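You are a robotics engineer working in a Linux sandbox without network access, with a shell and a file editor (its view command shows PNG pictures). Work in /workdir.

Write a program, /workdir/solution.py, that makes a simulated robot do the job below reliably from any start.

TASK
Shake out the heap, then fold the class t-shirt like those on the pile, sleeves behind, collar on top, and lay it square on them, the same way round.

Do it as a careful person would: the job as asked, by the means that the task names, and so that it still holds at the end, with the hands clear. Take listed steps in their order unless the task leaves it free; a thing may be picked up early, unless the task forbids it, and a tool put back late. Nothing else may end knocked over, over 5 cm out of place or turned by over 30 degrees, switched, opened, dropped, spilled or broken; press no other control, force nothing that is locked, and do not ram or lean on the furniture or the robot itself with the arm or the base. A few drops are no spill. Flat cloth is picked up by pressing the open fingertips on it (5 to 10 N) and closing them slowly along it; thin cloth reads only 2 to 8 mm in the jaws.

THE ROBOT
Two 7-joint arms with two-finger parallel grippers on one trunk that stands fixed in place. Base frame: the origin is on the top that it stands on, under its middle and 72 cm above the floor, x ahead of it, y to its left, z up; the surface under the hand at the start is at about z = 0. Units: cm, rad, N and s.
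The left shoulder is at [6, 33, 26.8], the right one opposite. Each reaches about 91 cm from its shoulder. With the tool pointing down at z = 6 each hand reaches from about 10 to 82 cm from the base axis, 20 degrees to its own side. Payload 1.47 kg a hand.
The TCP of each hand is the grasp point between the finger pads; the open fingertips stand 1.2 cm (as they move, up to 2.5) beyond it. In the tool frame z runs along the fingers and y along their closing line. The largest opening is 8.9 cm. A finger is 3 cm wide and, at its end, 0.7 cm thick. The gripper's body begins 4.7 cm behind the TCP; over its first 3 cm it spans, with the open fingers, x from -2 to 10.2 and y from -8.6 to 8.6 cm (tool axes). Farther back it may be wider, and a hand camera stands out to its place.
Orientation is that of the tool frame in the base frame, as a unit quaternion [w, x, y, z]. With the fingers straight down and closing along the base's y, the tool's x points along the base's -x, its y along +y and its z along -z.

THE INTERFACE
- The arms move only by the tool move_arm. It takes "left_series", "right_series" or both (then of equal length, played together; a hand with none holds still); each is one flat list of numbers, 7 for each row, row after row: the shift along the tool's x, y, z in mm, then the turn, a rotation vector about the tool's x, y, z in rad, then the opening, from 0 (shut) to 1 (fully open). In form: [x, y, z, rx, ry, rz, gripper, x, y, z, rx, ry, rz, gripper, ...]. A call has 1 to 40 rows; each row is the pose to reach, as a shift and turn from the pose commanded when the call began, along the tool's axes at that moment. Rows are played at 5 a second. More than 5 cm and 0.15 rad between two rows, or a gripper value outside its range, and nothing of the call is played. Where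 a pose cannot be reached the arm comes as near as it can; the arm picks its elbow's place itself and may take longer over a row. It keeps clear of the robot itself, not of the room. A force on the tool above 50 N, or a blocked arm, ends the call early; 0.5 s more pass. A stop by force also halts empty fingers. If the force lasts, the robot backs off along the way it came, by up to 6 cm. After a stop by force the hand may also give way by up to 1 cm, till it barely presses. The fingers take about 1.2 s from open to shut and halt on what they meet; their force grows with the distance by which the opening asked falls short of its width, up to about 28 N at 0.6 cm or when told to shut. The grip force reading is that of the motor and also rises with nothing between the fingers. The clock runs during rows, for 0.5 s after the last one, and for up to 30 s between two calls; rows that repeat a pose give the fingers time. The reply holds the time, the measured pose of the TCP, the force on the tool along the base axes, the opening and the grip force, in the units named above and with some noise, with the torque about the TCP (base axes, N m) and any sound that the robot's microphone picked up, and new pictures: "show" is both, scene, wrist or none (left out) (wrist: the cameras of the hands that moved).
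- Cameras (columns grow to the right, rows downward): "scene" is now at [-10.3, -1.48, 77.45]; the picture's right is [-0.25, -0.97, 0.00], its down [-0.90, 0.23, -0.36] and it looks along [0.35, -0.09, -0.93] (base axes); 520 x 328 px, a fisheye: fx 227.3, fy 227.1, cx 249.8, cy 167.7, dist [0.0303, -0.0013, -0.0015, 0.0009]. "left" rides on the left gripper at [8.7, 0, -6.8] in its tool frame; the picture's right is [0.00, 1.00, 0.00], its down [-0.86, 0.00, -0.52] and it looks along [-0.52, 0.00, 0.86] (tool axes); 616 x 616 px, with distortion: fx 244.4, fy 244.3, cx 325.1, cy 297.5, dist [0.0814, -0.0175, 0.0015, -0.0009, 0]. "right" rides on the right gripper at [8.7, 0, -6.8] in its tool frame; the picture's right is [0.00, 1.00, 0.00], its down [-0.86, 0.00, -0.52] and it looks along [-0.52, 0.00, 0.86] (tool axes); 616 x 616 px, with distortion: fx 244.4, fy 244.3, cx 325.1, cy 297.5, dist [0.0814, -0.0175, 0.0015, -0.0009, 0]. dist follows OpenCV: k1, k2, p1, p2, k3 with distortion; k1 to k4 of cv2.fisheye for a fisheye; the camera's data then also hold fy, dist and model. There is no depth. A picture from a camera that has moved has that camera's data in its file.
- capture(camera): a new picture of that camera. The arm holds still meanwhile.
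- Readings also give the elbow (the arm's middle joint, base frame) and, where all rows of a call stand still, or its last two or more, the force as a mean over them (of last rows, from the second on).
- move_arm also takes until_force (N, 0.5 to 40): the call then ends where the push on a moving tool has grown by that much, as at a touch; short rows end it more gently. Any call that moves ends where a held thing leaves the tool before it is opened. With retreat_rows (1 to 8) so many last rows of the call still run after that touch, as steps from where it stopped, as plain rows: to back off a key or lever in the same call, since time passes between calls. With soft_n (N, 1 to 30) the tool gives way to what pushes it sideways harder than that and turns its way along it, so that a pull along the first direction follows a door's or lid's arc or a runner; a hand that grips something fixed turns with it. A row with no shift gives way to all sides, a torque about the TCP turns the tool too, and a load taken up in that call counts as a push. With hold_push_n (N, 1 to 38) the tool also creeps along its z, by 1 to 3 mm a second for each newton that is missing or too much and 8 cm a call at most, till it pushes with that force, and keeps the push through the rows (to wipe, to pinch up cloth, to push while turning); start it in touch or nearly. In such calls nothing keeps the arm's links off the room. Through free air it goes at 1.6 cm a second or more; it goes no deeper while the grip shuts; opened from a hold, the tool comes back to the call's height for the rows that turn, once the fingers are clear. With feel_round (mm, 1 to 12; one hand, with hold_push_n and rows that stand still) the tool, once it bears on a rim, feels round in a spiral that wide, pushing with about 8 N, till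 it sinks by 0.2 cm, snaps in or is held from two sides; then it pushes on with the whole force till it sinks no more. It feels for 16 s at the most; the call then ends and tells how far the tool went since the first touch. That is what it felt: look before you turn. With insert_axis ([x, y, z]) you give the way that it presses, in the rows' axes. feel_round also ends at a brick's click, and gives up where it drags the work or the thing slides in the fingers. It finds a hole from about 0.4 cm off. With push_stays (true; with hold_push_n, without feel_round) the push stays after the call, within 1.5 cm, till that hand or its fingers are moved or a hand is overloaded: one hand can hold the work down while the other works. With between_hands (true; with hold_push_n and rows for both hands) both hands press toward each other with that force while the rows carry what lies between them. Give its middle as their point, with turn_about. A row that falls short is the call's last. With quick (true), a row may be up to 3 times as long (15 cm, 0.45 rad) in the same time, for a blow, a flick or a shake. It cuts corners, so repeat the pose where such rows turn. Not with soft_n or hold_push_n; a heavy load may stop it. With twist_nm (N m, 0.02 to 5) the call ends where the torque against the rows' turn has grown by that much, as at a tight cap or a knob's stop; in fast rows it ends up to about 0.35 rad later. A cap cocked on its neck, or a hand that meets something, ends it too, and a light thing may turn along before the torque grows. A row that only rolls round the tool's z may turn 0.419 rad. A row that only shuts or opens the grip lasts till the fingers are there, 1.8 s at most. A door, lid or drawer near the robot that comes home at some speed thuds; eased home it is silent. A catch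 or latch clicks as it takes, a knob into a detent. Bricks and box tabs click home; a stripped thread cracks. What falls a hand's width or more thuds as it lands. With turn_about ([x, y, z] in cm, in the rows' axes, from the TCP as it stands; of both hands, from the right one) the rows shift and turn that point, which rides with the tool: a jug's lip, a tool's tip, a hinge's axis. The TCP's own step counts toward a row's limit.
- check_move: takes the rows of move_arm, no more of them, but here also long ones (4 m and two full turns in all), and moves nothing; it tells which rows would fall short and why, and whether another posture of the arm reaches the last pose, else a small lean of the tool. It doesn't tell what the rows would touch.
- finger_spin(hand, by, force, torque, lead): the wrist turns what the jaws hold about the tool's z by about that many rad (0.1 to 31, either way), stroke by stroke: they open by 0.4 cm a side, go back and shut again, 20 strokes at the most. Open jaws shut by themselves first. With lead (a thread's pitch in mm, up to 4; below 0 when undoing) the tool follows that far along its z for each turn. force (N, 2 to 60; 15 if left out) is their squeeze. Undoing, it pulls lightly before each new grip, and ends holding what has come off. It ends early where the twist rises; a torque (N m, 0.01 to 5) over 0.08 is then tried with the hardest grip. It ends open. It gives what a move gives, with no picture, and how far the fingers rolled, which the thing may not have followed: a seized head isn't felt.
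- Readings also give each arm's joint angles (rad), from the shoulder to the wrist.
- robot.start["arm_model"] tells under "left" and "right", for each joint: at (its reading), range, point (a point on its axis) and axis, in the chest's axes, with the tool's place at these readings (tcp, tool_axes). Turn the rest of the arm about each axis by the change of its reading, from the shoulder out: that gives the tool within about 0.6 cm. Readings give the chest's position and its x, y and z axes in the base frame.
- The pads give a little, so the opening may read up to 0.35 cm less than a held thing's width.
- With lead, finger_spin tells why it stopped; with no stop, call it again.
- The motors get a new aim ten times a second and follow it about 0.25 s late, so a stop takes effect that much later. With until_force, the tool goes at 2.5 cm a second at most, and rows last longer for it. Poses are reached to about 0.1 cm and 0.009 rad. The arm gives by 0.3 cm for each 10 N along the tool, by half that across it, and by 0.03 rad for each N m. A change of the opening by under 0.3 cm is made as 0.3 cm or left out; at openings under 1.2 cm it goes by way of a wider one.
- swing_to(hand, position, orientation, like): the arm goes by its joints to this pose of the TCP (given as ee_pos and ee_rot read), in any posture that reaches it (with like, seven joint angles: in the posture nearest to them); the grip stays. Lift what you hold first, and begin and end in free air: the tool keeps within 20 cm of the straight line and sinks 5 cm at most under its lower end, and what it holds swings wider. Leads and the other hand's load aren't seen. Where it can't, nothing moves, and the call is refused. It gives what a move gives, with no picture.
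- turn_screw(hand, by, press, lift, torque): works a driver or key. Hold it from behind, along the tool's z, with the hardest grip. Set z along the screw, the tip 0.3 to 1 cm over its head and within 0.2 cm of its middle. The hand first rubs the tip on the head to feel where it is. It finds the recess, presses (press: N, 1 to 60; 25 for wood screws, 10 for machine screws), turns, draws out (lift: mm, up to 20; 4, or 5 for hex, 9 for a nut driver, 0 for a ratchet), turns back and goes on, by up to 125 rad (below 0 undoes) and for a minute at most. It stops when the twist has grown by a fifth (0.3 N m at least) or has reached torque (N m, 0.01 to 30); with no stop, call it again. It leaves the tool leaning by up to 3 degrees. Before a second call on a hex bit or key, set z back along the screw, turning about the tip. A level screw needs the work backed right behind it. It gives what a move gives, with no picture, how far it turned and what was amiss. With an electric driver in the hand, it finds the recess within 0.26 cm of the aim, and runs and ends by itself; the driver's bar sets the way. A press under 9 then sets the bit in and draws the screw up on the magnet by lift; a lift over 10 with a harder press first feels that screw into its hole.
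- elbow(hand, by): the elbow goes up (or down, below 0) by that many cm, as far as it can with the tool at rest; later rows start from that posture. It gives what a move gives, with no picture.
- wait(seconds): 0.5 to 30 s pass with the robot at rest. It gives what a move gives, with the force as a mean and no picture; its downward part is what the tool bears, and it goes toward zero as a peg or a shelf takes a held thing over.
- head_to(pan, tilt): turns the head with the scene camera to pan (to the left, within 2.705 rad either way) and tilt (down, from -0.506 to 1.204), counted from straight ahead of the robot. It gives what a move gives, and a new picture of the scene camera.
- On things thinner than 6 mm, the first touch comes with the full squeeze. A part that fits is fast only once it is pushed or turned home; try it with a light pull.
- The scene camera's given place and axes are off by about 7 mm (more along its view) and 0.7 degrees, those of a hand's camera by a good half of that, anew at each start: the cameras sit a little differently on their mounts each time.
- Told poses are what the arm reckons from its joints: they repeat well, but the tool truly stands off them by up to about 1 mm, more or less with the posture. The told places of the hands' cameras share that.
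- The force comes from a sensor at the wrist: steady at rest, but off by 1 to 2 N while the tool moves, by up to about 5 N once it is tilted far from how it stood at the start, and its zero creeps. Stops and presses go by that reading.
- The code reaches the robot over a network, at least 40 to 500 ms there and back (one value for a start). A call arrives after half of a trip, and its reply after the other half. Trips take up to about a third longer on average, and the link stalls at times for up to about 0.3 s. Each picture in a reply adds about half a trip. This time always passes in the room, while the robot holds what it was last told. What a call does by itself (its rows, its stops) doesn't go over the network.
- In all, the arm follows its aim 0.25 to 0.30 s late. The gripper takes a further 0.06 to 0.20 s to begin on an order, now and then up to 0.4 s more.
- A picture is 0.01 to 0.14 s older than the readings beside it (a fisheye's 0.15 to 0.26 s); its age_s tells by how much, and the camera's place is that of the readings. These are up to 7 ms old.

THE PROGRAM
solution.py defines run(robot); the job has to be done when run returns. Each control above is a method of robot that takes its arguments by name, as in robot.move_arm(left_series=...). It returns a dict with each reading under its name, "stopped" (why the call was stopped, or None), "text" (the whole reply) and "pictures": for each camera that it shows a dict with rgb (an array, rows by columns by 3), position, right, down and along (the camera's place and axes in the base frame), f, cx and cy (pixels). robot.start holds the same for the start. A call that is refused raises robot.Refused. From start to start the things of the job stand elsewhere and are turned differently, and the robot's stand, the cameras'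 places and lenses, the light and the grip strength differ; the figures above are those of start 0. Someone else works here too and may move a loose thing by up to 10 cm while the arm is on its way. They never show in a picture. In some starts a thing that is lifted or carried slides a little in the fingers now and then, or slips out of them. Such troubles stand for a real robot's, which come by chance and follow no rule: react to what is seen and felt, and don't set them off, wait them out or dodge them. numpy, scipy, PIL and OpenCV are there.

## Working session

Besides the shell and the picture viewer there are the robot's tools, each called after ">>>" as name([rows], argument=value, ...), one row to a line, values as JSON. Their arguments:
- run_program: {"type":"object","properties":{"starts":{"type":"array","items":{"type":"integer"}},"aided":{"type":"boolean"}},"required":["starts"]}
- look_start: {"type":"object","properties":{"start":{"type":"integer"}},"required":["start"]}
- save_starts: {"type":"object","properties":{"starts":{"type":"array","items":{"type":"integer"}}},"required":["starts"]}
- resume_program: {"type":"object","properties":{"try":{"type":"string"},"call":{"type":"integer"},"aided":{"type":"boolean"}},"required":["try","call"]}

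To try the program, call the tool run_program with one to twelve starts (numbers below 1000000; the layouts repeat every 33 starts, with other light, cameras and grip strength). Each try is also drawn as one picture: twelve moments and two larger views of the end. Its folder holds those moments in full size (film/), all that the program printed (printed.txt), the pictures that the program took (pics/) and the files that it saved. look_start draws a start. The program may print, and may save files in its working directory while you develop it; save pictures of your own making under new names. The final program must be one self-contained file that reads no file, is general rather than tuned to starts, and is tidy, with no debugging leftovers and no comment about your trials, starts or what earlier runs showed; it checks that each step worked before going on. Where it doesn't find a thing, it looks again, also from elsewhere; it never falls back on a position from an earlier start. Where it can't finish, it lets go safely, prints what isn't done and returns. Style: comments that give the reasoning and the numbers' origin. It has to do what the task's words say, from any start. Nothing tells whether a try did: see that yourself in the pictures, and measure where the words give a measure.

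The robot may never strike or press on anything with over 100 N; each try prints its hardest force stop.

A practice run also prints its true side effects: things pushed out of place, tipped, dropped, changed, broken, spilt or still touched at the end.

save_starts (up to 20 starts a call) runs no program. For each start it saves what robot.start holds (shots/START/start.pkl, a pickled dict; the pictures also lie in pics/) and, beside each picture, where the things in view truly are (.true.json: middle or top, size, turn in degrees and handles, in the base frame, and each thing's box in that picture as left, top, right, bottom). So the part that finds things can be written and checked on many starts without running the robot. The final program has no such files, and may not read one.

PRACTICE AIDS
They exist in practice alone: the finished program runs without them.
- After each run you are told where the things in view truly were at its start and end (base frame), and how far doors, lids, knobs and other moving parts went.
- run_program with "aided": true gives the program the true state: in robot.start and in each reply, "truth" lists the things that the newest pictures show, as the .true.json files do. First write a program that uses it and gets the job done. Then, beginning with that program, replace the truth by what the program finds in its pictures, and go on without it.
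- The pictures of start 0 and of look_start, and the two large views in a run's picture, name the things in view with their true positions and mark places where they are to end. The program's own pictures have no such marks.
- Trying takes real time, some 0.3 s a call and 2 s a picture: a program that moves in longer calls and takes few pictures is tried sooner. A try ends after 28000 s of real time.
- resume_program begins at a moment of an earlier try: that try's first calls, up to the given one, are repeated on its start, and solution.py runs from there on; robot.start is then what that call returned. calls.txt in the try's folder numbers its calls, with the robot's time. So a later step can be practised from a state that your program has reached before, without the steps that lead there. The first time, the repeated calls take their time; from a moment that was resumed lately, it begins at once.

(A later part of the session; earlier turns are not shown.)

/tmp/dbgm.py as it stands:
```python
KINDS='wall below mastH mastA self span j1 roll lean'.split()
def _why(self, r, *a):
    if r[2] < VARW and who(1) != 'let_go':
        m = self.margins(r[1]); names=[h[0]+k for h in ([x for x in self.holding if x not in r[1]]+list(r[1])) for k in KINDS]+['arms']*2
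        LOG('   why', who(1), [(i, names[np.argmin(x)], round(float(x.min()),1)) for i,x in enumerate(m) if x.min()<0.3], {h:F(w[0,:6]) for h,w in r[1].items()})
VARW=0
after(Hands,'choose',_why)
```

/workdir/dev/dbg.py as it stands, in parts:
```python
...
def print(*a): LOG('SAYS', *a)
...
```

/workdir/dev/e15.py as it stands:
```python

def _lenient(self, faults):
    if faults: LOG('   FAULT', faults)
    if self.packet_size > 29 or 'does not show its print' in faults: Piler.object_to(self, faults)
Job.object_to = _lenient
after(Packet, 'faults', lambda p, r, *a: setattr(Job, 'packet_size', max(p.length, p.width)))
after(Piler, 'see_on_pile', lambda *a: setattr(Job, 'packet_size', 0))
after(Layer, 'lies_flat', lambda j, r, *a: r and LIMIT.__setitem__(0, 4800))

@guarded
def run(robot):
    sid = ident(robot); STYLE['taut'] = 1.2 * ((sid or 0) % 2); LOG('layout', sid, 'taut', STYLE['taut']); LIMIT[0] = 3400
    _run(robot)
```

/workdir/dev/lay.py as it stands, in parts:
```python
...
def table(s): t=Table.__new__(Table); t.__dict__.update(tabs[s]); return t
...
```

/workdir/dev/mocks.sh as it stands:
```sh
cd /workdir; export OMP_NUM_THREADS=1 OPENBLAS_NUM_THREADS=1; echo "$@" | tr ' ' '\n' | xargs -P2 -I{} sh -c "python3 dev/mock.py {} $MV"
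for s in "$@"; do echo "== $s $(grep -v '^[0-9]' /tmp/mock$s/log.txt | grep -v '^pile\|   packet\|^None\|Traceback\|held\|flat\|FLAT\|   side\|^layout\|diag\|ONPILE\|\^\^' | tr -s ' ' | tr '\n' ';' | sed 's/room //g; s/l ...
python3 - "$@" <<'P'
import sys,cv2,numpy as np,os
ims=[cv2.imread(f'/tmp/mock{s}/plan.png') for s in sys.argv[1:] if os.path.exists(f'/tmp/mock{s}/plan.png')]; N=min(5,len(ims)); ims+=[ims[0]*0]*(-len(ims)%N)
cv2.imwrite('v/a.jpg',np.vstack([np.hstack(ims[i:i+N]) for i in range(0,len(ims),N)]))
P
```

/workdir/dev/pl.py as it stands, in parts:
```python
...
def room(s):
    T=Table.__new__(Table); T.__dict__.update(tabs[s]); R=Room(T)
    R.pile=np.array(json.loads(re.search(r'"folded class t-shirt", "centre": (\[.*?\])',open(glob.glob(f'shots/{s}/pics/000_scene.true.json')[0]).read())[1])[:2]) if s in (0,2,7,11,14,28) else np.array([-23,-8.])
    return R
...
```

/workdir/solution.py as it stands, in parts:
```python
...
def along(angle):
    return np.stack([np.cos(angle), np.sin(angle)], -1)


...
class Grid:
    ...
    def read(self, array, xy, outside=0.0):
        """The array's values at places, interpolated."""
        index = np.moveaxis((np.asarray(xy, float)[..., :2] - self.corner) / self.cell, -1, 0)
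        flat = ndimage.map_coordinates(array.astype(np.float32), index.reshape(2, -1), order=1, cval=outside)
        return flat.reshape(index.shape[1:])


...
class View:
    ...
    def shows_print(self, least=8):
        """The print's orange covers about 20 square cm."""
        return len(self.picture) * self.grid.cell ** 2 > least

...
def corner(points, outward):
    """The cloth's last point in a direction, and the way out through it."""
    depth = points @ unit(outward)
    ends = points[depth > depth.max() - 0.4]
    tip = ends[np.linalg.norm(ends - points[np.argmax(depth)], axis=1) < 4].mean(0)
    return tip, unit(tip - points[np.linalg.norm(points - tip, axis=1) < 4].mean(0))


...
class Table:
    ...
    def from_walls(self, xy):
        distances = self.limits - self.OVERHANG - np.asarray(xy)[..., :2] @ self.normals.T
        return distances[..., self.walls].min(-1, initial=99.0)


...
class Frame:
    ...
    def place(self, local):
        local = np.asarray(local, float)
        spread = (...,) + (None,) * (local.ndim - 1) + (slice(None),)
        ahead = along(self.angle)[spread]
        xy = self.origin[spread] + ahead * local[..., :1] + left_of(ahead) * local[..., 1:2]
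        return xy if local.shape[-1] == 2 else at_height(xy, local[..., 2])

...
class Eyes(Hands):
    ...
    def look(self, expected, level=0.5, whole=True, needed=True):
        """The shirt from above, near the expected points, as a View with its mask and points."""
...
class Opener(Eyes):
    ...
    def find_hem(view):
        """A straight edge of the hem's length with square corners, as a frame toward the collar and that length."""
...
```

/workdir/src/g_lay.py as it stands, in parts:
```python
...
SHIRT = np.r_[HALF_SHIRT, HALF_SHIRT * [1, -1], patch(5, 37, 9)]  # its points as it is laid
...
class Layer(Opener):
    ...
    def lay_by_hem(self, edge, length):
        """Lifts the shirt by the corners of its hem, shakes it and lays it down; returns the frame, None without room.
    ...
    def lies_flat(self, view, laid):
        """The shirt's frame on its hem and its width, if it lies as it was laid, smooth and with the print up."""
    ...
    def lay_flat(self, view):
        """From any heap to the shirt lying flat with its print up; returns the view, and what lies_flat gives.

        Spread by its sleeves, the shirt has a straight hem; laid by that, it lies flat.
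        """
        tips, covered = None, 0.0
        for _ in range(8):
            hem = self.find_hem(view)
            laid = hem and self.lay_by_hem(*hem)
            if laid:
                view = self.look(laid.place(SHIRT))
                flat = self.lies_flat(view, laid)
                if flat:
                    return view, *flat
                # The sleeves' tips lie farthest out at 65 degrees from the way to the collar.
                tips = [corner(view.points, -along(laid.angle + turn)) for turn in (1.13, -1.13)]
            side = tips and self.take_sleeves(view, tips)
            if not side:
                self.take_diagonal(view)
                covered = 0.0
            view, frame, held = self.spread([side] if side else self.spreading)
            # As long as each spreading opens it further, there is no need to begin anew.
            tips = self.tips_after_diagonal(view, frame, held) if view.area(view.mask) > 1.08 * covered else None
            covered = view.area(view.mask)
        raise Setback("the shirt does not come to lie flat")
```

```bash
cd /workdir; python3 - <<'P'
import re
p='src/g_lay.py'; s=open(p).read()
a=s.index('        tips, covered = None, 0.0'); b=s.index('            side = tips and')
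s=s[:a]+'''        tips, covered, turned_over = None, 0.0, False
        for _ in range(8):
            hem = self.find_hem(view)
            # With no print to be seen it is turned over first; if that does not help, a pleat hides the print.
            turned_over = bool(hem) and not view.shows_print(4) and not turned_over
            laid = hem and not turned_over and self.lay_by_hem(*hem)
            if laid:
                view = self.look(laid.place(SHIRT))
                flat = self.lies_flat(view, laid)
                if flat:
                    return view, *flat
            if hem:
                # The sleeves' tips lie farthest out at 65 degrees from the way to the collar; a hand is 5 cm thick.
                to_collar = laid.angle + np.pi if laid else hem[0].angle
                points = view.points[self.room.table.from_walls(view.points) > 3.5]
                tips = [corner(points, along(to_collar + turn)) for turn in (1.13, -1.13)]
'''+s[b:]
open(p,'w').write(s)
P
cat src/*.py dev/dbg.py dev/e15.py /tmp/dbgm.py > solution.py; time MV="face=1" W=3000 bash dev/mocks.sh 4 0 2 7
```

```text
== 4 bf 1: -0.4 -1: -2.5;bf 1: 1.7 -1: 1.6;final L1: 19,-24 48 L-1: 54,7 -150 S1: 22,-13 51 S-1: 41,-16 138; sleeves -1; sleeves -1; hem [1]; why spreading_ways [(0, 'lroll', -0.7), (1, 'arms', -4.2), (2, 'rspan', -1.4)] {'left': '33.7,-30.2,20.1,-3.8,-0.5,-0.5', 'right': '8.3,-3.7,20.1,-1.1,-0.2,-0.0'}; sleeves 1; why spreading_ways [(0, 'arms', -7.3), (1, 'arms', -5.7), (2, 'arms', -7.1), (10, 'rwall', -0.5), (11, 'lroll', -0.7)] {'left': '54.2,-5.0,20.1,1.3,0.1,0.1', 'right': '24.1,19.8,20.1,0.4,-0.4,-0.2'}; sleeves -1; hem [1]; station -6.4,12.2 -177; push l 1 -0.5 0.00; why push [(3, 'lspan', -0.4), (4, 'lspan', -1.0), (5, 'lspan', -1.4), (6, 'lspan', -1.6), (7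, 'lspan', -0.9), (8, 'lspan', 0.0)] {'left': '16.6,13.0,0.6,-0.2,0.0,-0.0'}; T3 lr 44 -1.2 0.12; why T3 [(0, 'rmastH', -1.2)] {'left': '-15.2,18.0,0.6,-4.6,-0.0,0.0', 'right': '-14.1,5.4,0.6,4.9,0.1,0.1'}; 190 t=431.7 c=26]
== 0 bf 1: -1.7 -1: -8.0;bf 1: -4.3 -1: -3.3;final L1: -50,11 -9 S-1: -25,-6 105; spreading_ways lr 5 -1.5 0.27; why spreading_ways [(2, 'lmastH', -0.3), (3, 'lmastH', -0.6), (7, 'lmastH', -0.6), (8, 'lmastH', -1.5)] {'left': '-17.5,19.4,26.0,-0.5,0.0,-0.3', 'right': '-49.4,10.9,21.7,1.8,-0.1,0.2'}; why spreading_ways [(3, 'lmastH', -0.5), (7, 'lmastH', -0.8), (8, 'lmastH', -1.5)] {'left': '-12.0,23.1,20.1,-1.7,-0.2,0.0', 'right': '-32.7,-5.0,20.1,0.1,0.0,-0.0'}; why take_sleeves [(0, 'rmastA', -2.9)] {'left': '-32.7,-5.0,0.1,-3.0,0.1,0.0', 'right': '-12.0,23.1,0.1,1.4,-0.0,-0.1'}; sleeves -1; spreading_ways lr 4 -1.5 0.17; why spreading_ways [(3, 'lmastH', -0.5), (7, 'lmastH', -0.8), (8, 'lmastH', -1.5)] {'left': '-12.0,23.1,21.7,-1.7,-0.2,0.0', 'right': '-32.7,-5.0,21.7,0.1,0.0,-0.0'}; why take_sleeves [(0, 'rmastA', -3.7)] {'left': '-50.5,14.7,0.1,-1.6,-0.0,-0.0', 'right': '-12.8,24.8,0.1,2.2,0.0,-0.1'}; why spreading_ways [(2, 'lmastH', -0.2), (3, 'lmastH', -1.3), (7, 'lmastH', -0.7), (8, 'lmastH', -1.6)] {'left': '-12.8,24.8,20.1,-0.9,-0.1,-0.1', 'right': '-50.5,14.7,20.1,1.5,-0.1,0.4'}; sleeves -1; spreading_ways lr 5 -1.7 0.41; why spreading_ways [(3, 'lmastH', -1.4), (7, 'lmastH', -0.7), (8, 'lmastH', -1.7)] {'left': '-12.8,24.8,21.7,-0.9,-0.1,-0.1', 'right': '-50.5,14.7,21.7,1.5,-0.1,0.4'}; lack lr 1.2; hem [1]; why take_sleeves [(0, 'rspan', -8.2)] {'left': '-41.9,-9.2,0.1,-3.6,0.0,0.0', 'right': '-38.9,31.0,0.1,3.3,0.0,0.0'}; why take_sleeves [(0, 'lj1', -4.4)] {'left': '-38.9,31.0,0.1,-2.9,0.0,0.0', 'right': '-41.9,-9.2,0.1,2.7,0.0,0.0'};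 sleeves None; spreading_ways lr 5 -1.5 0.27; why spreading_ways [(2, 'lmastH', -0.3), (3, 'lmastH', -0.6), (7, 'lmastH', -0.6), (8, 'lmastH', -1.5)] {'left': '-17.5,19.4,26.0,-0.5,0.0,-0.3', 'right': '-49.4,10.9,21.7,1.8,-0.1,0.2'}; why take_sleeves [(0, 'rmastA', -3.7)] {'left': '-50.5,14.7,0.1,-1.6,-0.0,-0.0', 'right': '-12.7,24.8,0.1,2.2,0.0,-0.1'}; why spreading_ways [(3, 'lmastH', -1.2), (7, 'lmastH', -0.3), (8, 'lmastH', -1.2)] {'left': '-12.7,24.8,20.1,-4.2,0.0,-0.1', 'right': '-50.5,14.7,20.1,1.5,-0.1,0.4'}; sleeves -1; spreading_ways lr 13 -1.3 0.42; why spreading_ways [(3, 'lmastH', -1.3), (7, 'lmastH', -0.3), (8, 'lmastH', -1.1)] {'left': '-12.7,24.8,21.7,-4.2,0.0,-0.1', 'right': '-50.5,14.7,21.7,1.5,-0.1,0.4'}; lack lr 1.2; hem [1]; station 14.6,13.3 3; T3 lr 22 1.1 0.03; 195 t=437.5 c=33]
== 2 bf 1: -2.2 -1: -8.0;bf 1: -4.3 -1: -3.3;final L1: -50,13 -9 S-1: -25,-6 105; spreading_ways lr 9 -1.9 0.25; why spreading_ways [(3, 'lmastH', -1.9), (7, 'lmastH', -0.4), (8, 'lmastH', -1.4)] {'left': '-16.1,20.8,26.0,-0.6,-0.0,-0.2', 'right': '-48.2,12.4,21.7,1.8,-0.1,0.2'}; why spreading_ways [(3, 'lmastH', -0.5), (7, 'lmastH', -0.8), (8, 'lmastH', -1.5)] {'left': '-12.0,23.1,20.1,-1.7,-0.2,0.0', 'right': '-32.7,-5.0,20.1,0.1,0.0,-0.0'}; why take_sleeves [(0, 'rmastA', -2.9)] {'left': '-32.7,-5.0,0.1,-3.0,0.1,0.0', 'right': '-12.0,23.1,0.1,1.4,-0.0,-0.1'}; sleeves -1; spreading_ways lr 4 -1.5 0.17; why spreading_ways [(3, 'lmastH', -0.6), (7, 'lmastH', -0.8), (8, 'lmastH', -1.5)] {'left': '-12.0,23.1,21.7,-1.7,-0.2,0.0', 'right': '-32.7,-5.0,21.7,0.1,0.0,-0.0'}; why take_sleeves [(0, 'rmastA', -3.7)] {'left': '-50.4,14.7,0.1,-1.6,-0.0,-0.0', 'right': '-12.7,24.8,0.1,2.2,0.0,-0.1'}; why spreading_ways [(3, 'lmastH', -1.2), (7, 'lmastH', -0.7), (8, 'lmastH', -1.5)] {'left':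 '-12.7,24.8,20.1,-1.0,-0.1,-0.1', 'right': '-50.4,14.7,20.1,1.5,-0.1,0.4'}; sleeves -1; spreading_ways lr 5 -1.5 0.42; why spreading_ways [(3, 'lmastH', -1.1), (7, 'lmastH', -0.7), (8, 'lmastH', -1.5)] {'left': '-12.7,24.8,21.7,-1.0,-0.1,-0.2', 'right': '-50.4,14.7,21.7,1.5,-0.1,0.4'}; hem [1]; why take_sleeves [(0, 'rspan', -9.5)] {'left': '-41.6,-7.9,0.1,-3.6,0.0,0.0', 'right': '-38.9,32.6,0.1,3.3,0.0,0.0'}; why take_sleeves [(0, 'lj1', -5.5)] {'left': '-38.9,32.6,0.1,-3.0,0.0,0.0', 'right': '-41.6,-7.9,0.1,2.7,0.0,0.0'}; sleeves None; spreading_ways lr 9 -1.9 0.25; why spreading_ways [(3, 'lmastH', -1.9), (7, 'lmastH', -0.4), (8, 'lmastH', -1.4)] {'left': '-16.1,20.8,26.0,-0.6,-0.0,-0.2', 'right': '-48.2,12.4,21.7,1.8,-0.1,0.2'}; why take_sleeves [(0, 'rmastA', -3.7)] {'left': '-50.5,14.7,0.1,-1.6,-0.0,-0.0', 'right': '-12.7,24.8,0.1,2.2,0.0,-0.1'}; why spreading_ways [(3, 'lmastH', -1.2), (7, 'lmastH', -0.3), (8, 'lmastH', -1.2)] {'left': '-12.7,24.8,20.1,-4.2,0.0,-0.1', 'right': '-50.5,14.7,20.1,1.5,-0.1,0.4'}; sleeves -1; spreading_ways lr 13 -1.3 0.42; why spreading_ways [(3, 'lmastH', -1.3), (7, 'lmastH', -0.3), (8, 'lmastH', -1.1)] {'left': '-12.7,24.8,21.7,-4.2,0.0,-0.1', 'right': '-50.5,14.7,21.7,1.5,-0.1,0.4'}; hem [1]; station 14.6,13.3 3; T3 lr 22 1.1 0.04; 193 t=438.9 c=32]
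== 7 bf 1: -2.0 -1: -8.0;bf 1: -4.3 -1: -3.3;final L1: -50,11 -6 S-1: -25,-6 105; spreading_ways lr 9 -1.9 0.25; why spreading_ways [(3, 'rmastH', -1.9), (7, 'rmastH', -0.4), (8, 'rmastH', -1.4)] {'left': '-16.1,20.8,26.0,-0.6,0.0,-0.2', 'right': '-48.2,12.4,21.7,1.8,-0.1,0.2'}; why spreading_ways [(3, 'lmastH', -0.5), (7, 'lmastH', -0.8), (8, 'lmastH', -1.5)] {'left': '-12.0,23.1,20.1,-1.7,-0.2,0.0', 'right': '-32.7,-5.0,20.1,0.1,0.0,-0.0'}; why take_sleeves [(0, 'rmastA', -2.9)] {'left': '-32.7,-5.0,0.1,-3.0,0.1,0.0', 'right': '-12.0,23.1,0.1,1.4,-0.0,-0.1'}; sleeves -1; spreading_ways lr 4 -1.5 0.17; why spreading_ways [(3, 'rmastH', -0.5), (7, 'rmastH', -0.8), (8, 'rmastH', -1.5)] {'left': '-12.0,23.1,21.7,-1.7,-0.2,0.0', 'right': '-32.7,-5.0,21.7,0.1,0.0,-0.0'}; why take_sleeves [(0, 'rmastA', -3.7)] {'left': '-50.4,14.7,0.1,-1.6,-0.0,-0.0', 'right': '-12.7,24.8,0.1,2.2,0.0,-0.1'}; why spreading_ways [(3, 'lmastH', -1.2), (7, 'lmastH', -0.7), (8, 'lmastH', -1.5)] {'left': '-12.7,24.8,20.1,-1.0,-0.1,-0.1', 'right': '-50.4,14.7,20.1,1.5,-0.1,0.4'}; sleeves -1; spreading_ways lr 5 -1.5 0.42; why spreading_ways [(3, 'rmastH', -1.1), (7, 'rmastH', -0.7), (8, 'rmastH', -1.5)] {'left': '-12.7,24.8,21.7,-1.0,-0.1,-0.2', 'right': '-50.4,14.7,21.7,1.5,-0.1,0.4'}; lack lr 1.2; hem [1]; why take_sleeves [(0, 'rspan', -9.8)] {'left': '-41.2,-9.2,0.1,-3.5,0.0,0.0', 'right': '-40.4,32.0,0.1,3.4,0.0,0.0'}; why take_sleeves [(0, 'lj1', -5.1)] {'left': '-40.4,32.0,0.1,-2.9,0.0,0.0', 'right': '-41.2,-9.2,0.1,2.8,0.0,0.0'}; sleeves None; spreading_ways lr 9 -1.9 0.25; why spreading_ways [(3, 'rmastH', -1.9), (7, 'rmastH', -0.4), (8, 'rmastH', -1.4)] {'left': '-16.1,20.8,26.0,-0.6,0.0,-0.2', 'right': '-48.2,12.4,21.7,1.8,-0.1,0.2'}; why take_sleeves [(0, 'rmastA', -3.7)] {'left': '-50.5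,14.7,0.1,-1.6,-0.0,-0.0', 'right': '-12.7,24.8,0.1,2.2,0.0,-0.1'}; why spreading_ways [(3, 'lmastH', -1.4), (7, 'lmastH', -0.3), (8, 'lmastH', -1.2)] {'left': '-12.7,24.8,20.1,-4.2,0.0,-0.1', 'right': '-50.5,14.7,20.1,1.5,-0.1,0.4'}; sleeves -1; spreading_ways lr 13 -1.3 0.42; why spreading_ways [(3, 'rmastH', -1.3), (7, 'rmastH', -0.3), (8, 'rmastH', -1.1)] {'left': '-12.7,24.8,21.7,-4.2,0.0,-0.1', 'right': '-50.5,14.7,21.7,1.5,-0.1,0.4'}; lack lr 1.2; hem [1]; station 14.6,13.3 3; T3 lr 20 1.2 0.03; 196 t=449.0 c=33]
real	1m8.310s
user	2m2.128s
sys	0m3.384s
```

View /workdir/v/a.jpg

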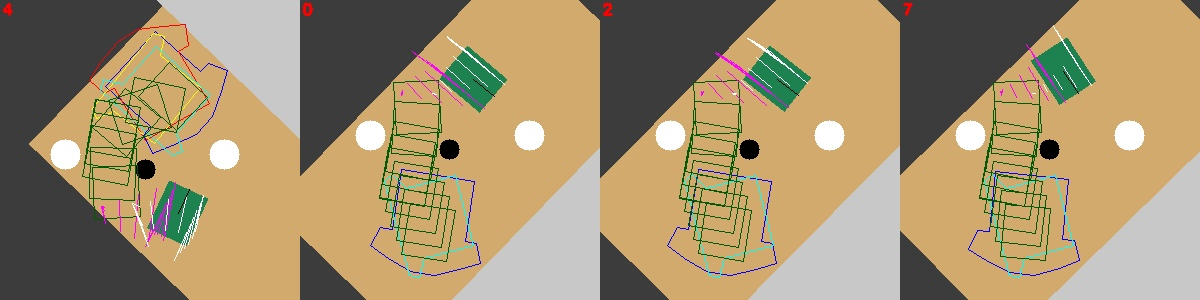

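```bash
cd /workdir; cat src/*.py dev/dbg.py dev/e15.py > solution.py; time MV="pr=1" W=700 bash dev/mocks.sh 15 21 10 22 5 1 28 11
```

```text
== 15 bf 1: -0.6 -1: -2.9;bf 1: 1.7 -1: 1.1;final L1: 19,-23 48 L-1: 47,12 -153 S1: 22,-17 54 S-1: 39,-16 138; sleeves 1; sleeves -1; hem [1]; station -7.6,12.2 -177; push l 1 -1.5 0.00; T3 lr 46 -0.5 0.07; 156 t=347.5 c=22]
== 21 bf 1: -0.4 -1: -3.1;bf 1: 1.2 -1: 1.3;final L1: 19,-24 48 L-1: 53,7 -150 S-1: 39,-18 135 S1: 21,-15 51; sleeves 1; sleeves -1; hem [1]; station -6.4,12.2 -177; push l 1 -0.5 0.00; T3 lr 44 -1.1 0.08; 158 t=351.6 c=24]
== 10 bf 1: -1.6 -1: -3.0;bf 1: -1.6 -1: 0.4;final L1: 16,-17 48 L-1: 46,14 -153 S-1: 38,13 -144 S1: 17,18 -57; sleeves 1; sleeves -1; hem [1]; t lr 0 -0.9 0.13; station -15.6,17.6 147; push l 1 -0.8 0.00; T3 lr 46 1.1 0.17; 150 t=337.5 c=24]
== 22 bf 1: -0.5 -1: -2.8;bf 1: -0.2 -1: 0.7;final L1: 17,-23 54 L-1: 46,14 -153 S-1: 42,6 -153 S1: 22,-17 60; sleeves 1; sleeves -1; hem [1]; station -10.4,16.2 165; T3 lr 32 0.1 0.18; 151 t=332.3 c=22]
== 5 bf 1: -0.4 -1: -2.5;bf 1: 2.4 -1: 1.5;final L1: 20,-22 51 L-1: 56,6 -150 S1: 24,-16 54 S-1: 40,-17 135; sleeves 1; sleeves -1; hem [1]; station -6.4,12.2 -177; push l 1 -0.5 0.00; T3 lr 32 -1.5 0.19; 151 t=342.9 c=23]
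== 1 bf 1: -0.8 -1: -2.6;bf 1: 1.7 -1: 0.6;final L1: 16,-23 45 L-1: 43,11 -117 S1: 18,-17 48 S-1: 37,-19 135; sleeves 1; sleeves -1; hem [1]; station -7.6,12.2 -171; T3 lr 46 -1.1 0.06; 155 t=346.8 c=26]
== 28 bf 1: -2.0 -1: -8.0;bf 1: -4.3 -1: -3.3;final L1: -50,11 -6 S-1: -25,-6 105; spreading_ways lr 5 -1.5 0.27; sleeves -1; spreading_ways lr 8 -1.5 0.16; sleeves -1; spreading_ways lr 13 -1.3 0.43; lack lr 1.2; hem [1]; station 14.6,13.3 3; T3 lr 20 1.2 0.03; 144 t=328.0 c=27]
== 11 bf 1: -2.0 -1: -8.0;bf 1: -4.3 -1: -3.3;final L1: -50,11 -6 S-1: -25,-6 105; spreading_ways lr 5 -1.5 0.27; sleeves -1; spreading_ways lr 8 -1.5 0.16; sleeves -1; spreading_ways lr 13 -1.3 0.42; lack lr 1.2; hem [1]; station 14.6,13.3 3; T3 lr 20 1.2 0.03; 146 t=331.5 c=28]
real	1m43.929s
user	3m13.165s
sys	0m5.928s
```

>>> run_program(starts=[66,73,81,87,76,88,70,67,69,72,79,84], aided=true)

```text
start 66: the program ran to its end; ended at 505 s after 200 calls; force stops 0; side effects: class tee is still touched; picture: runs/024_start66/film.png
truly, at the start (base frame, cm): teal class t-shirt middle [43.2, -37.4, 3.2], its own corners (two of the hem, then the upper outer ends) [[49.1, -32.0, 0.1], [44.0, -37.2, 0.1], [33.1, -32.9, 0.1], [52.3, -39.9, 0.1]], the middle of its top edge [35.3, -40.9, 0.5], 21% lying open; folded class t-shirt middle [29.6, -9.4, 5.2], turned 141.0 degrees; folded class t-shirt middle [29.7, -9.9, 3.1], turned 142.0 degrees; folded class t-shirt middle [29.1, -9.9, 1.0], turned 140.0 degrees
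truly, at the end (base frame, cm): teal class t-shirt middle [-38.1, -1.7, 3.1], its own corners (two of the hem, then the upper outer ends) [[-26.0, -12.6, 0.2], [-24.0, -14.0, 3.3], [-35.0, 7.6, 0.1], [-44.7, -3.0, 0.1]], the middle of its top edge [-40.9, -0.4, 0.2], 23% lying open
truly, parts that move: flags drawer slides from 0 (shut) to 220 (open) mm: 0 at the start, 0 to 0 on the way, 0 at the end; candles drawer slides from 0 (shut) to 220 (open) mm: 0 at the start, 0 to 0 on the way, 0 at the end

start 73: the program ran to its end; ended at 488 s after 195 calls; force stops 0; side effects: class tee is still touched; picture: runs/024_start73/film.png
truly, at the start (base frame, cm): teal class t-shirt middle [36.9, -43.6, 3.2], its own corners (two of the hem, then the upper outer ends) [[41.4, -37.1, 0.1], [37.6, -43.3, 0.1], [26.1, -41.5, 0.1], [46.4, -44.0, 0.1]], the middle of its top edge [30.0, -48.9, 0.5], 20% lying open; folded class t-shirt middle [33.3, -6.2, 5.2], turned 124.0 degrees; folded class t-shirt middle [32.8, -5.6, 3.1], turned 124.0 degrees; folded class t-shirt middle [32.4, -5.6, 1.0], turned 123.0 degrees
truly, at the end (base frame, cm): teal class t-shirt middle [-24.5, 14.2, 1.8], its own corners (two of the hem, then the upper outer ends) [[-23.1, 24.8, 1.2], [-28.6, 18.1, 3.2], [-31.3, 7.6, 0.1], [-18.5, 16.6, 0.3]], the middle of its top edge [-35.0, 17.1, 0.7], 26% lying open; flags drawer middle [-69.7, -8.3, 4.2], slid to 0.0 (shut 0.0, open 22.0); candles drawer middle [-69.7, -8.3, -9.8], slid to 0.0 (shut 0.0, open 22.0)
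truly, parts that move: flags drawer slides from 0 (shut) to 220 (open) mm: 0 at the start, 0 to 0 on the way, 0 at the end; candles drawer slides from 0 (shut) to 220 (open) mm: 0 at the start, 0 to 0 on the way, 0 at the end

start 81: the program ran to its end; ended at 535 s after 220 calls; force stops 0; side effects: none; picture: runs/024_start81/film.png
truly, at the start (base frame, cm): teal class t-shirt middle [17.3, 8.0, 3.2], its own corners (two of the hem, then the upper outer ends) [[9.8, 10.4, 0.1], [16.8, 8.6, 0.1], [18.3, -3.0, 0.1], [15.0, 17.2, 0.1]], the middle of its top edge [24.3, 2.8, 0.5], 21% lying open
truly, at the end (base frame, cm): teal class t-shirt middle [31.2, -5.9, 0.5], its own corners (two of the hem, then the upper outer ends) [[30.5, 20.4, 0.2], [56.1, 3.4, -0.5], [39.1, -24.3, 0.8], [12.1, -3.4, 0.1]], the middle of its top edge [19.8, -22.4, 0.2], 92% lying open

start 87: the program ran to its end; ended at 908 s after 367 calls; force stops 0; side effects: class tee is still touched; picture: runs/024_start87/film.png
truly, at the start (base frame, cm): teal class t-shirt middle [27.5, 9.5, 3.2], its own corners (two of the hem, then the upper outer ends) [[22.4, 15.6, 0.1], [27.4, 10.3, 0.1], [22.5, -0.3, 0.1], [30.4, 18.5, 0.1]], the middle of its top edge [30.7, 1.4, 0.5], 21% lying open
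truly, at the end (base frame, cm): teal class t-shirt middle [38.5, -2.5, 0.3], its own corners (two of the hem, then the upper outer ends) [[12.1, 0.4, 0.8], [26.8, -25.2, 0.2], [58.0, -8.2, 0.1], [38.5, 21.1, 0.1]], the middle of its top edge [54.9, 4.4, -1.8], 86% lying open

start 76: the program ran to its end; ended at 45 s after 28 calls; force stops 0; side effects: none; picture: runs/024_start76/film.png
truly, at the start (base frame, cm): teal class t-shirt middle [16.6, 11.2, 3.2], its own corners (two of the hem, then the upper outer ends) [[9.7, 15.2, 0.1], [16.2, 11.9, 0.1], [15.3, 0.3, 0.1], [16.3, 20.7, 0.1]], the middle of its top edge [22.3, 4.7, 0.5], 21% lying open
truly, at the end (base frame, cm): teal class t-shirt middle [16.6, 11.2, 3.2], its own corners (two of the hem, then the upper outer ends) [[9.7, 15.2, 0.1], [16.2, 11.9, 0.1], [15.3, 0.3, 0.1], [16.3, 20.7, 0.1]], the middle of its top edge [22.3, 4.7, 0.5], 21% lying open

start 88: the program ran to its end; ended at 904 s after 425 calls; force stops 0; side effects: class tee is still touched; picture: runs/024_start88/film.png
truly, at the start (base frame, cm): teal class t-shirt middle [24.8, 13.1, 3.2], its own corners (two of the hem, then the upper outer ends) [[17.8, 16.8, 0.1], [24.4, 13.7, 0.1], [23.9, 2.1, 0.1], [24.1, 22.5, 0.1]], the middle of its top edge [30.8, 6.8, 0.5], 20% lying open
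truly, at the end (base frame, cm): teal class t-shirt middle [23.8, 3.9, 0.8], its own corners (two of the hem, then the upper outer ends) [[27.7, 8.9, 0.2], [28.0, 25.3, 0.2], [47.4, 6.7, 0.1], [4.3, -13.1, 0.1]], the middle of its top edge [30.2, -12.9, 0.2], 70% lying open; folded class t-shirt middle [-21.8, -6.2, 5.2], turned -156.0 degrees; folded class t-shirt middle [-22.0, -6.2, 3.1], turned -155.0 degrees; folded class t-shirt middle [-22.0, -6.6, 1.0], turned -157.0 degrees

start 70: the program ran to its end; ended at 854 s after 399 calls; force stops 0; side effects: class tee is still touched; picture: runs/024_start70/film.png
truly, at the start (base frame, cm): teal class t-shirt middle [24.2, 5.4, 3.2], its own corners (two of the hem, then the upper outer ends) [[16.6, 7.9, 0.1], [23.7, 5.9, 0.1], [25.1, -5.6, 0.1], [21.9, 14.5, 0.1]], the middle of its top edge [31.1, 0.2, 0.5], 20% lying open
truly, at the end (base frame, cm): teal class t-shirt middle [27.3, -6.8, 0.5], its own corners (two of the hem, then the upper outer ends) [[29.7, -32.4, 0.2], [51.8, -10.3, 0.1], [36.1, 18.7, 1.0], [2.2, -14.5, 0.2]], the middle of its top edge [18.9, 1.5, 0.2], 85% lying open

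start 67: the program ran to its end; ended at 522 s after 214 calls; force stops 0; side effects: none; picture: runs/024_start67/film.png
truly, at the start (base frame, cm): teal class t-shirt middle [20.2, 1.6, 3.2], its own corners (two of the hem, then the upper outer ends) [[14.1, 6.7, 0.1], [20.0, 2.3, 0.1], [17.2, -9.0, 0.1], [21.4, 11.0, 0.1]], the middle of its top edge [24.9, -5.7, 0.5], 21% lying open
truly, at the end (base frame, cm): teal class t-shirt middle [30.0, -9.8, 0.5], its own corners (two of the hem, then the upper outer ends) [[34.3, 17.0, 0.1], [56.5, -4.7, -0.3], [34.6, -28.8, 0.1], [13.1, -4.2, 0.1]], the middle of its top edge [15.9, -24.0, 0.2], 92% lying open

start 69: the program ran to its end; ended at 853 s after 345 calls; force stops 0; side effects: class tee is still touched; picture: runs/024_start69/film.png
truly, at the start (base frame, cm): teal class t-shirt middle [29.6, 9.5, 3.2], its own corners (two of the hem, then the upper outer ends) [[23.9, 15.0, 0.1], [29.4, 10.2, 0.1], [25.7, -0.9, 0.1], [31.5, 18.7, 0.1]], the middle of its top edge [33.6, 1.8, 0.5], 21% lying open
truly, at the end (base frame, cm): teal class t-shirt middle [41.2, 3.8, 1.5], its own corners (two of the hem, then the upper outer ends) [[26.9, 10.1, 0.2], [34.0, 15.4, 0.6], [37.8, -6.3, 0.1], [40.7, -4.6, 0.3]], the middle of its top edge [47.3, -5.7, 0.8], 37% lying open

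start 72: the program ran to its end; ended at 500 s after 188 calls; force stops 0; side effects: none; picture: runs/024_start72/film.png
truly, at the start (base frame, cm): teal class t-shirt middle [19.7, 10.1, 3.2], its own corners (two of the hem, then the upper outer ends) [[13.1, 14.5, 0.1], [19.4, 10.8, 0.1], [17.6, -0.7, 0.1], [20.0, 19.6, 0.1]], the middle of its top edge [25.0, 3.2, 0.5], 20% lying open
truly, at the end (base frame, cm): teal class t-shirt middle [32.0, -1.7, 0.1], its own corners (two of the hem, then the upper outer ends) [[9.4, -13.7, 0.2], [35.3, -27.3, 0.2], [56.5, -4.0, -3.3], [16.7, 19.1, 0.6]], the middle of its top edge [38.7, 14.9, -3.8], 89% lying open; folded class t-shirt middle [-24.4, -10.3, 5.2], turned -121.0 degrees; folded class t-shirt middle [-24.1, -10.2, 3.1], turned -120.0 degrees; folded class t-shirt middle [-23.8, -10.6, 1.0], turned -122.0 degrees

start 79: the program ran to its end; ended at 815 s after 349 calls; force stops 0; side effects: class tee is still touched; picture: runs/024_start79/film.png
truly, at the start (base frame, cm): teal class t-shirt middle [29.5, 9.0, 3.2], its own corners (two of the hem, then the upper outer ends) [[26.2, 16.2, 0.1], [29.6, 9.7, 0.1], [22.1, 0.8, 0.1], [34.7, 16.9, 0.1]], the middle of its top edge [30.5, 0.3, 0.5], 21% lying open
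truly, at the end (base frame, cm): teal class t-shirt middle [16.1, -23.4, 27.2], its own corners (two of the hem, then the upper outer ends) [[7.6, -16.6, 22.1], [5.8, -13.2, 36.5], [9.3, -16.7, 6.5], [32.1, -35.2, 40.2]], the middle of its top edge [29.3, -29.0, 17.4], 17% lying open

start 84: the program ran to its end; ended at 551 s after 200 calls; force stops 0; side effects: class tee is still touched; picture: runs/024_start84/film.png
truly, at the start (base frame, cm): teal class t-shirt middle [26.2, 10.6, 3.2], its own corners (two of the hem, then the upper outer ends) [[21.4, 16.9, 0.1], [26.2, 11.4, 0.1], [20.9, 1.0, 0.1], [29.5, 19.5, 0.1]], the middle of its top edge [29.1, 2.4, 0.5], 21% lying open
truly, at the end (base frame, cm): teal class t-shirt middle [27.6, -3.6, 0.5], its own corners (two of the hem, then the upper outer ends) [[32.0, -30.3, 0.2], [53.8, -7.0, 1.0], [36.1, 16.5, 1.2], [10.3, -10.3, 0.3]], the middle of its top edge [24.2, 0.7, 0.6], 78% lying open; folded class t-shirt middle [-20.2, -10.5, 5.2], turned -138.0 degrees; folded class t-shirt middle [-20.3, -10.7, 3.1], turned -137.0 degrees; folded class t-shirt middle [-20.4, -11.3, 1.0], turned -138.0 degrees
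```

```bash
cd /workdir; cat dev/lg.sh; for s in 66 73 81 87 76 88 70 67 69 72 79 84; do echo "== $s $(grep -v '^[0-9]' runs/024_start$s/log.txt | grep -v 'truth\|^bf\|^pile\|^layout' | tr -s ' ' | tr '\n' ';' | sed 's/room //g; s/lean0 //g; s/spreading_ways/sw/g' | cut -c1-1500)"; done
```

```text
# lg.sh run starts...: the lines of the log that are not calls, and the calls that stopped
r=$1; shift
for s in "$@"; do echo "== $s: $(sed -e 's/ q[-0-9.,]*//g' runs/${r}_start$s/log.txt | grep -v 'truth look\|^final\|Traceback\|File \|\^\^\|^\[\]' | awk '/^[0-9]+ \[/{n=$1; if ($0 ~ /stopped|short|blocked/ && $0 !~ /as much as was asked/) print substr($0,1,260); next} {print "@" n " " substr($0,1,150)}' | tr -s ' ' | tr '\n' ';')"; done
== 66 final L1: -52,10 -3 S-1: -25,-6 105; diag; sw lr 13 -1.8 0.24;SAYS At 119 s: a hand falls short of where it is sent.; diag; sw lr 9 -1.6 0.28;SAYS At 213 s: a hand falls short of where it is sent.; diag; sw lr 13 -1.3 0.23;SAYS At 317 s: a hand falls short of where it is sent.; take_corner r 7 -0.4 0.28; diag; sw lr 6 -1.7 0.39;SAYS At 419 s: a hand falls short of where it is sent.;OVERTIME;
== 73 final L1: -52,10 -3 S-1: -25,-6 105; diag; sw lr 1 -1.4 0.33;SAYS At 140 s: a hand falls short of where it is sent.; diag; sw lr 5 -1.5 0.30;SAYS At 236 s: a hand falls short of where it is sent.; diag; sw lr 9 -1.3 0.50;SAYS At 339 s: a hand falls short of where it is sent.; diag; sw lr 5 -1.5 0.32;SAYS At 437 s: a hand falls short of where it is sent.;SAYS The shirt is let go where it is: a hand falls short of where it is sent;OVERTIME;
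== 81 final L1: 19,-21 54 L-1: 56,6 -150 S1: 25,-17 57 S-1: 42,-16 138; diag; sleeves -1 print 0; sleeves 1 print 0; hem [1] 30.3; notflat t=276 42.5,31.7 print 0 16,16,16,16,16,16,19,20,19 16,16,16,16,16,16,20,19,19 rough 4; sleeves -1 print 0; sleeves 1 print 0; hem [1] 31.1; notflat t=415 41.7,32.1 print 0 16,16,16,16,16,16,20,21,18 16,16,16,16,16,16,19,20,19 rough 4; sleeves 1 print 0; sleeves -1 print 0; hem [1] 31.4;OVERTIME;
== 87 final L1: 19,-21 54 L-1: 55,6 -153 S1: 23,-16 54 S-1: 41,-16 138; diag; sleeves -1 print 0; sleeves 1 print 0; hem [1] 31.1; notflat t=360 42.1,32.1 print 0 16,16,16,16,16,16,22,21,19 15,16,16,16,16,16,20,20,19 rough 4; sleeves -1 print 0; lay_by_hem lr 0 -0.1 0.06; hem [1] 30.9; FLAT t=458 41.1,32.3 print 15 -13.5,0.4 16,16,16,16,16,16,19,19,18 15,16,16,16,16,16,19,20,19 rough 5; held 0.32,0.39; side 23.8,23.6,22.9,26.1,25.5 rough 4; held 0.39,0.37;SAYS At 511 s: a side of the shirt does not stay folded under.; diag; sleeves -1 print 0; diag; sleeves 1 print 0; sleeves -1 print 0; hem [-1] 30.8; notflat t=892 41.7,31.0 print 4 -14.7,-1.7 16,16,15,15,15,15,21,23,17 16,16,16,15,15,15,16,17,19 rough 5;OVERTIME;
== 76 SAYS Not done: a hand falls short of where it is sent.;
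== 88 final L1: 18,-23 48 L-1: 48,11 -153 S-1: 42,-8 150 S1: 23,-16 57; diag; sleeves -1 print 21; hem [1] 30.3; FLAT t=237 41.8,31.7 print 16 -13.8,0.6 16,16,16,16,16,16,19,19,18 15,16,16,16,16,16,19,19,18 rough 5; held 0.39,0.39; side 23.4,23.4,23.1,27.0,24.9 rough 5; held 0.39,0.37; side 17.4,17.8,17.7,17.7,17.7 rough 4; held 0.71,0.64; packet 27,-11 42 LW 22.1,19.8 w 17.4,18.2,19.8,21.3,21.8 out 0.4,1.1 fill 0.93 pr 1.9,-1.8 rough 7; station -9.0,16.2 165; packet 20,12 166 LW 22.9,19.6 w 17.5,17.8,19.6,21.2,21.8 out 0.4,1.3 fill 0.92 pr 1.7,-1.8 rough 5; push l 1 -0.6 0.00;SAYS At 362 s: the shirt is not where it was expected.; diag; sleeves -1 print 0; hem [1] 33.1; notflat t=563 37.8,39.0 print 0 18,19,20,20,20,20,20,19,17 18,18,19,20,20,20,21,21,4 rough 7; sleeves 1 print 0; lay_by_hem lr 4 0.5 0.34; hem [-1] 26.2; FLAT t=641 40.6,31.0 print 16 -13.5,-1.1 15,16,15,15,15,15,17,19,19 15,15,15,16,15,15,16,16,15 rough 6; held 0.39,0.39; side 22.5,22.1,21.6,22.1,20.0 rough 5; held 0.32,0.44; side 18.1,16.6,16.7,17.5,17.6 rough 5; held 0.64,0.69; packet 35,5 -155 LW 22.3,19.3 w 17.1,18.2,20.0,21.2,19.0 out 0.2,1.3 fill 0.92 pr 3.0,-1.9 rough 6; station -9.0,16.2 165; packet 19,12 170 LW 22.5,19.8 w 17.0,18.4,20.5,21.4,20.7 out 0.1,1.2 fill 0.92 pr 2.9,-2.4 rough 7; push l 1 -0.7 0.00;SAYS At 780 s: the shirt is not where it was expected.; diag;OVERTIME;
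== 70 final L1: 19,-24 48 L-1: 47,13 -153 S1: 22,-15 51 S-1: 40,-18 135; diag; sleeves 1 print 25; hem [-1] 30.4; FLAT t=222 42.0,31.5 print 21 -14.2,0.3 16,16,16,16,16,16,22,23,18 16,16,16,16,16,16,19,21,19 rough 4; held 0.33,0.45; side 24.0,22.9,22.1,24.0,25.0 rough 5; held 0.39,0.39; side 17.1,16.8,16.3,16.3,16.8 rough 5; held 0.69,0.60; packet 36,5 -157 LW 22.2,19.3 w 16.8,17.7,19.7,20.6,19.8 out 0.4,0.8 fill 0.82 pr 3.3,-2.7 rough 6 is not square; FAULT ['is not square']; station -7.6,12.2 -168; packet 20,12 173 LW 22.4,18.8 w 16.9,17.1,18.9,20.2,19.1 out 0.1,0.9 fill 0.85 pr 3.2,-3.4 rough 7;SAYS At 355 s: the shirt is not where it was expected.; diag; sleeves -1 print 23; lay_by_hem lr 0 0.4 0.03; hem [1] 29.1; FLAT t=541 41.9,31.7 print 19 -13.8,0.1 16,16,16,16,16,16,19,19,19 16,16,16,16,16,16,20,20,19 rough 5; held 0.39,0.36; side 23.7,23.4,23.2,27.8,27.6 rough 5; held 0.36,0.39; side 18.6,18.5,18.6,18.8,19.1 rough 4; held 0.60,0.63; packet 26,-13 43 LW 22.6,21.0 w 19.1,19.5,21.4,22.0,21.6 out 0.3,0.8 fill 0.92 pr 2.0,-1.3 rough 7; station -6.4,13.6 -171; packet 21,13 162 LW 23.0,21.0 w 19.1,19.8,21.4,21.7,21.4 out 0.5,1.1 fill 0.91 pr 2.4,-0.7 rough 5; push l 1 0.0 0.00;SAYS At 685 s: the shirt is not where it was expected.; diag; sleeves -1 print 23; lay_by_hem lr 0 0.2 0.03;OVERTIME;
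== 67 final L1: 16,-23 45 L-1: 43,11 -117 S1: 18,-17 48 S-1: 37,-19 135; diag; sleeves 1 print 0; sleeves -1 print 0; hem [1] 30.8; notflat t=277 41.9,31.1 print 0 15,16,16,16,16,16,19,20,19 15,16,15,16,16,16,18,18,18 rough 4; sleeves 1 print 0; sleeves -1 print 0; hem [1] 31.2; notflat t=396 41.8,31.5 print 0 16,16,16,16,16,16,20,20,19 15,16,16,16,16,16,19,19,17 rough 4; sleeves 1 print 0; sleeves -1 print 0; hem [1] 31.2; notflat t=515 41.2,31.6 print 0 16,16,16,16,16,16,19,20,19 15,16,16,16,16,16,19,19,18 rough 4;OVERTIME;
== 69 final L1: 19,-21 54 L-1: 55,6 -153 S1: 25,-17 57 S-1: 41,-16 138; diag; sleeves -1 print 0; sleeves 1 print 0; hem [-1] 30.4; FLAT t=302 41.8,31.2 print 19 -13.7,0.2 16,16,16,16,16,16,22,24,17 16,16,16,16,16,16,20,21,18 rough 5; held 0.48,0.40; held 0.48,0.40;SAYS At 374 s: a side of the shirt does not stay folded under.; lay_by_hem lr 0 -2.7 0.35; hem [] 33.2; sleeves 1 print 19; sleeves -1 print 12; sleeves -1 print 25; lay_by_hem lr 1 -0.3 0.07; hem [1] 30.6; FLAT t=583 41.3,31.9 print 21 -13.3,0.3 15,16,16,16,16,16,19,20,18 15,16,16,16,16,16,19,19,19 rough 5; held 0.44,0.32; side 23.5,23.2,22.8,26.6,25.1 rough 4; held 0.44,0.36; side 18.1,18.4,17.9,17.9,18.0 rough 4; held 0.76,0.72; packet 26,-10 53 LW 22.3,19.4 w 18.3,19.0,20.0,20.1,19.7 out 0.3,0.6 fill 0.85 pr 2.1,-2.7 rough 5; station -7.6,12.2 -171; packet 19,12 166 LW 22.5,19.4 w 18.3,18.5,20.1,20.1,19.6 out 0.2,0.7 fill 0.84 pr 2.2,-2.5 rough 6; push l 1 0.2 0.00; packet 15,13 -179 LW 24.4,20.7 w 18.5,19.5,20.5,20.8,19.3 out 0.6,1.1 fill 0.75 pr 1.9,-3.1 rough 6 is not square; FAULT ['is not square']; push l 1 -2.8 0.00;SAYS At 759 s: there is no to push the packet along.; diag;OVERTIME;
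== 72 final L1: 17,-23 48 L-1: 39,16 -114 S-1: 37,-16 138 S1: 20,-18 57; diag; sleeves 1 print 0; hem [-1] 30.9; notflat t=242 40.3,31.8 print 21 -12.4,0.9 16,16,16,16,16,16,16,18,19 16,16,16,16,16,16,21,21,11 rough 4; sleeves 1 print 21; lay_by_hem lr 4 0.5 0.22; hem [-1] 31.5; notflat t=326 40.4,31.6 print 19 -12.7,0.0 16,16,16,16,16,16,17,18,20 16,16,16,16,16,16,23,19,9 rough 4; sleeves 1 print 19; hem [-1] 31.4; notflat t=420 41.1,31.9 print 20 -12.9,0.3 16,16,16,16,16,16,17,19,20 15,16,16,16,16,16,22,19,9 rough 4; sleeves 1 print 20; lay_by_hem lr 6 0.4 0.30; hem [-1] 31.6;OVERTIME;
== 79 final L1: 19,-24 48 L-1: 54,6 -153 S1: 23,-16 54 S-1: 39,-18 135; diag; sleeves 1 print 1; sleeves 1 print 0; hem [1] 30.3; FLAT t=290 41.6,31.7 print 18 -13.9,0.9 16,16,16,16,16,16,19,18,18 16,16,16,16,16,16,19,19,19 rough 6; held 0.35,0.35; side 23.8,23.6,23.3,26.4,26.7 rough 4; held 0.45,0.35; side 18.1,18.1,17.9,17.9,18.4 rough 4; held 0.66,0.73; packet 28,-14 46 LW 22.5,19.3 w 18.4,18.2,19.5,20.5,19.8 out 0.3,0.6 fill 0.94 pr 1.7,-1.3 rough 6; station -7.6,12.2 -168; packet 20,12 167 LW 22.6,19.3 w 18.6,18.1,19.5,20.5,19.7 out 0.3,0.7 fill 0.95 pr 1.7,-1.5 rough 6; push l 1 0.3 0.00; packet 16,13 -179 LW 24.3,20.8 w 18.7,19.5,20.3,20.0,19.8 out 0.8,0.9 fill 0.83 pr 2.0,-1.8 rough 5; push l 1 -3.0 0.00;SAYS At 432 s: there is no to push the packet along.; diag; sleeves -1 print 0; diag; sleeves -1 print 0; diag; sleeves 1 print 0;OVERTIME;
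== 84 final L1: 19,-21 54 L-1: 55,6 -153 S1: 23,-16 54 S-1: 42,-16 138; diag; sleeves 1 print 0; sleeves -1 print 0; lay_by_hem lr 0 -0.6 0.07; hem [1] 31.2; notflat t=342 41.8,31.4 print 0 15,16,16,16,16,16,17,18,17 16,16,16,16,16,16,20,19,19 rough 4; sleeves -1 print 0; sleeves -1 print 0; hem [1] 31.2; notflat t=481 41.9,31.6 print 0 16,16,16,16,16,16,20,19,19 16,16,16,16,16,16,21,20,18 rough 3; sleeves -1 print 0;OVERTIME;
```

```bash
cd /workdir; cat dev/vs.py dev/cl.sh; python3 dev/vs.py 024 150 81 67 84 72 79 87; ls runs/024_start81 runs/024_start81/pics | head -70 | tr '\n' ' '
```

```text
import sys,glob,cv2,numpy as np
# vs.py run size starts... : one row of top views for each start
run=sys.argv[1]; H=int(sys.argv[2]); rows=[]; N=1560//H
for s in sys.argv[3:]:
    s,*sl=s.split(':'); fs=sorted(glob.glob(f'runs/{run}_start{s}/v[0-9]*.png'))
    if sl: fs=fs[slice(*[int(x) if x else None for x in (sl+[''])[:2]])]
    for f in fs:
        im=cv2.resize(cv2.imread(f),(H,H),interpolation=cv2.INTER_AREA); cv2.putText(im,s+' '+f.split('/')[-1][4:-4],(2,11),0,.42,(255,255,255),1); rows.append(im)
rows+=[rows[0]*0]*(-len(rows)%N)
cv2.imwrite('v/a.jpg',np.vstack([np.hstack(rows[i:i+N]) for i in range(0,len(rows),N)]),[cv2.IMWRITE_JPEG_QUALITY,90])
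# cl.sh run start from to [pattern]: calls in short
awk -v a=$3 -v b=$4 '/^[0-9]+ \[/{n=$1} n>=a && n<=b' runs/$1_start$2/log.txt | grep -v 'straighten\|^final' | grep "${5:-.}" | sed -e 's/ q[-0-9.,]*//g; s/ \[[0-9]* t=[0-9.]* c=[0-9]*\]//; s/,-*0\.0,-*0\.0 / /g; s/follow<travel/tr/; s/ F-*[01] / /g; s/ F-*[01]$//; s/ corners .*//' -e 's/L -16.[0-9],2[45].[0-9],4[23].[0-9],-2.8 w[0-9.]*/Lp/; s/L 29.[456],37.[0-9],4[23].[0-9],0.2 w[0-9.]*/Lp/; s/R 29.[456],-37.[0-9],4[23].[0-9],-0.2 w[0-9.]*/Rp/; s/R -16.[0-9],-2[45].[0-9],4[23].[0-9],2.8 w[0-9.]*/Rp/' | cut -c1-${W:-170}
runs/024_start81: calls.txt film film.png log.txt pics printed.txt solution.py state.pkl v01.pkl v01_29find_shir.png v02.pkl v02_40take_diag.png v03.pkl v03_51take_diag.png v04.pkl v04_65spread.png v05.pkl v05_81spread.png v06.pkl v06_98spread.png v07.pkl v07_118lay_flat.png v08.pkl v08_135spread.png v09.pkl v09_155spread.png v10.pkl v10_175lay_flat.png v11.pkl v11_191spread.png v12.pkl v12_204spread.png  runs/024_start81/pics: 000_left.json 000_left.png 000_right.json 000_right.png 000_scene.json 000_scene.png 002_scene.json 002_scene.png 003_scene.json 003_scene.png 004_scene.json 004_scene.png 009_left.json 009_left.png 012_left.json 012_left.png 020_right.json 020_right.png 023_right.json 023_right.png 029_scene.json 029_scene.png 031_right.json 031_right.png 035_right.json 035_right.png 050_right.json 050_right.png 064_left.json 064_left.png 080_left.json 080_left.png 082_left.json 082_left.png 102_right.json 
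```

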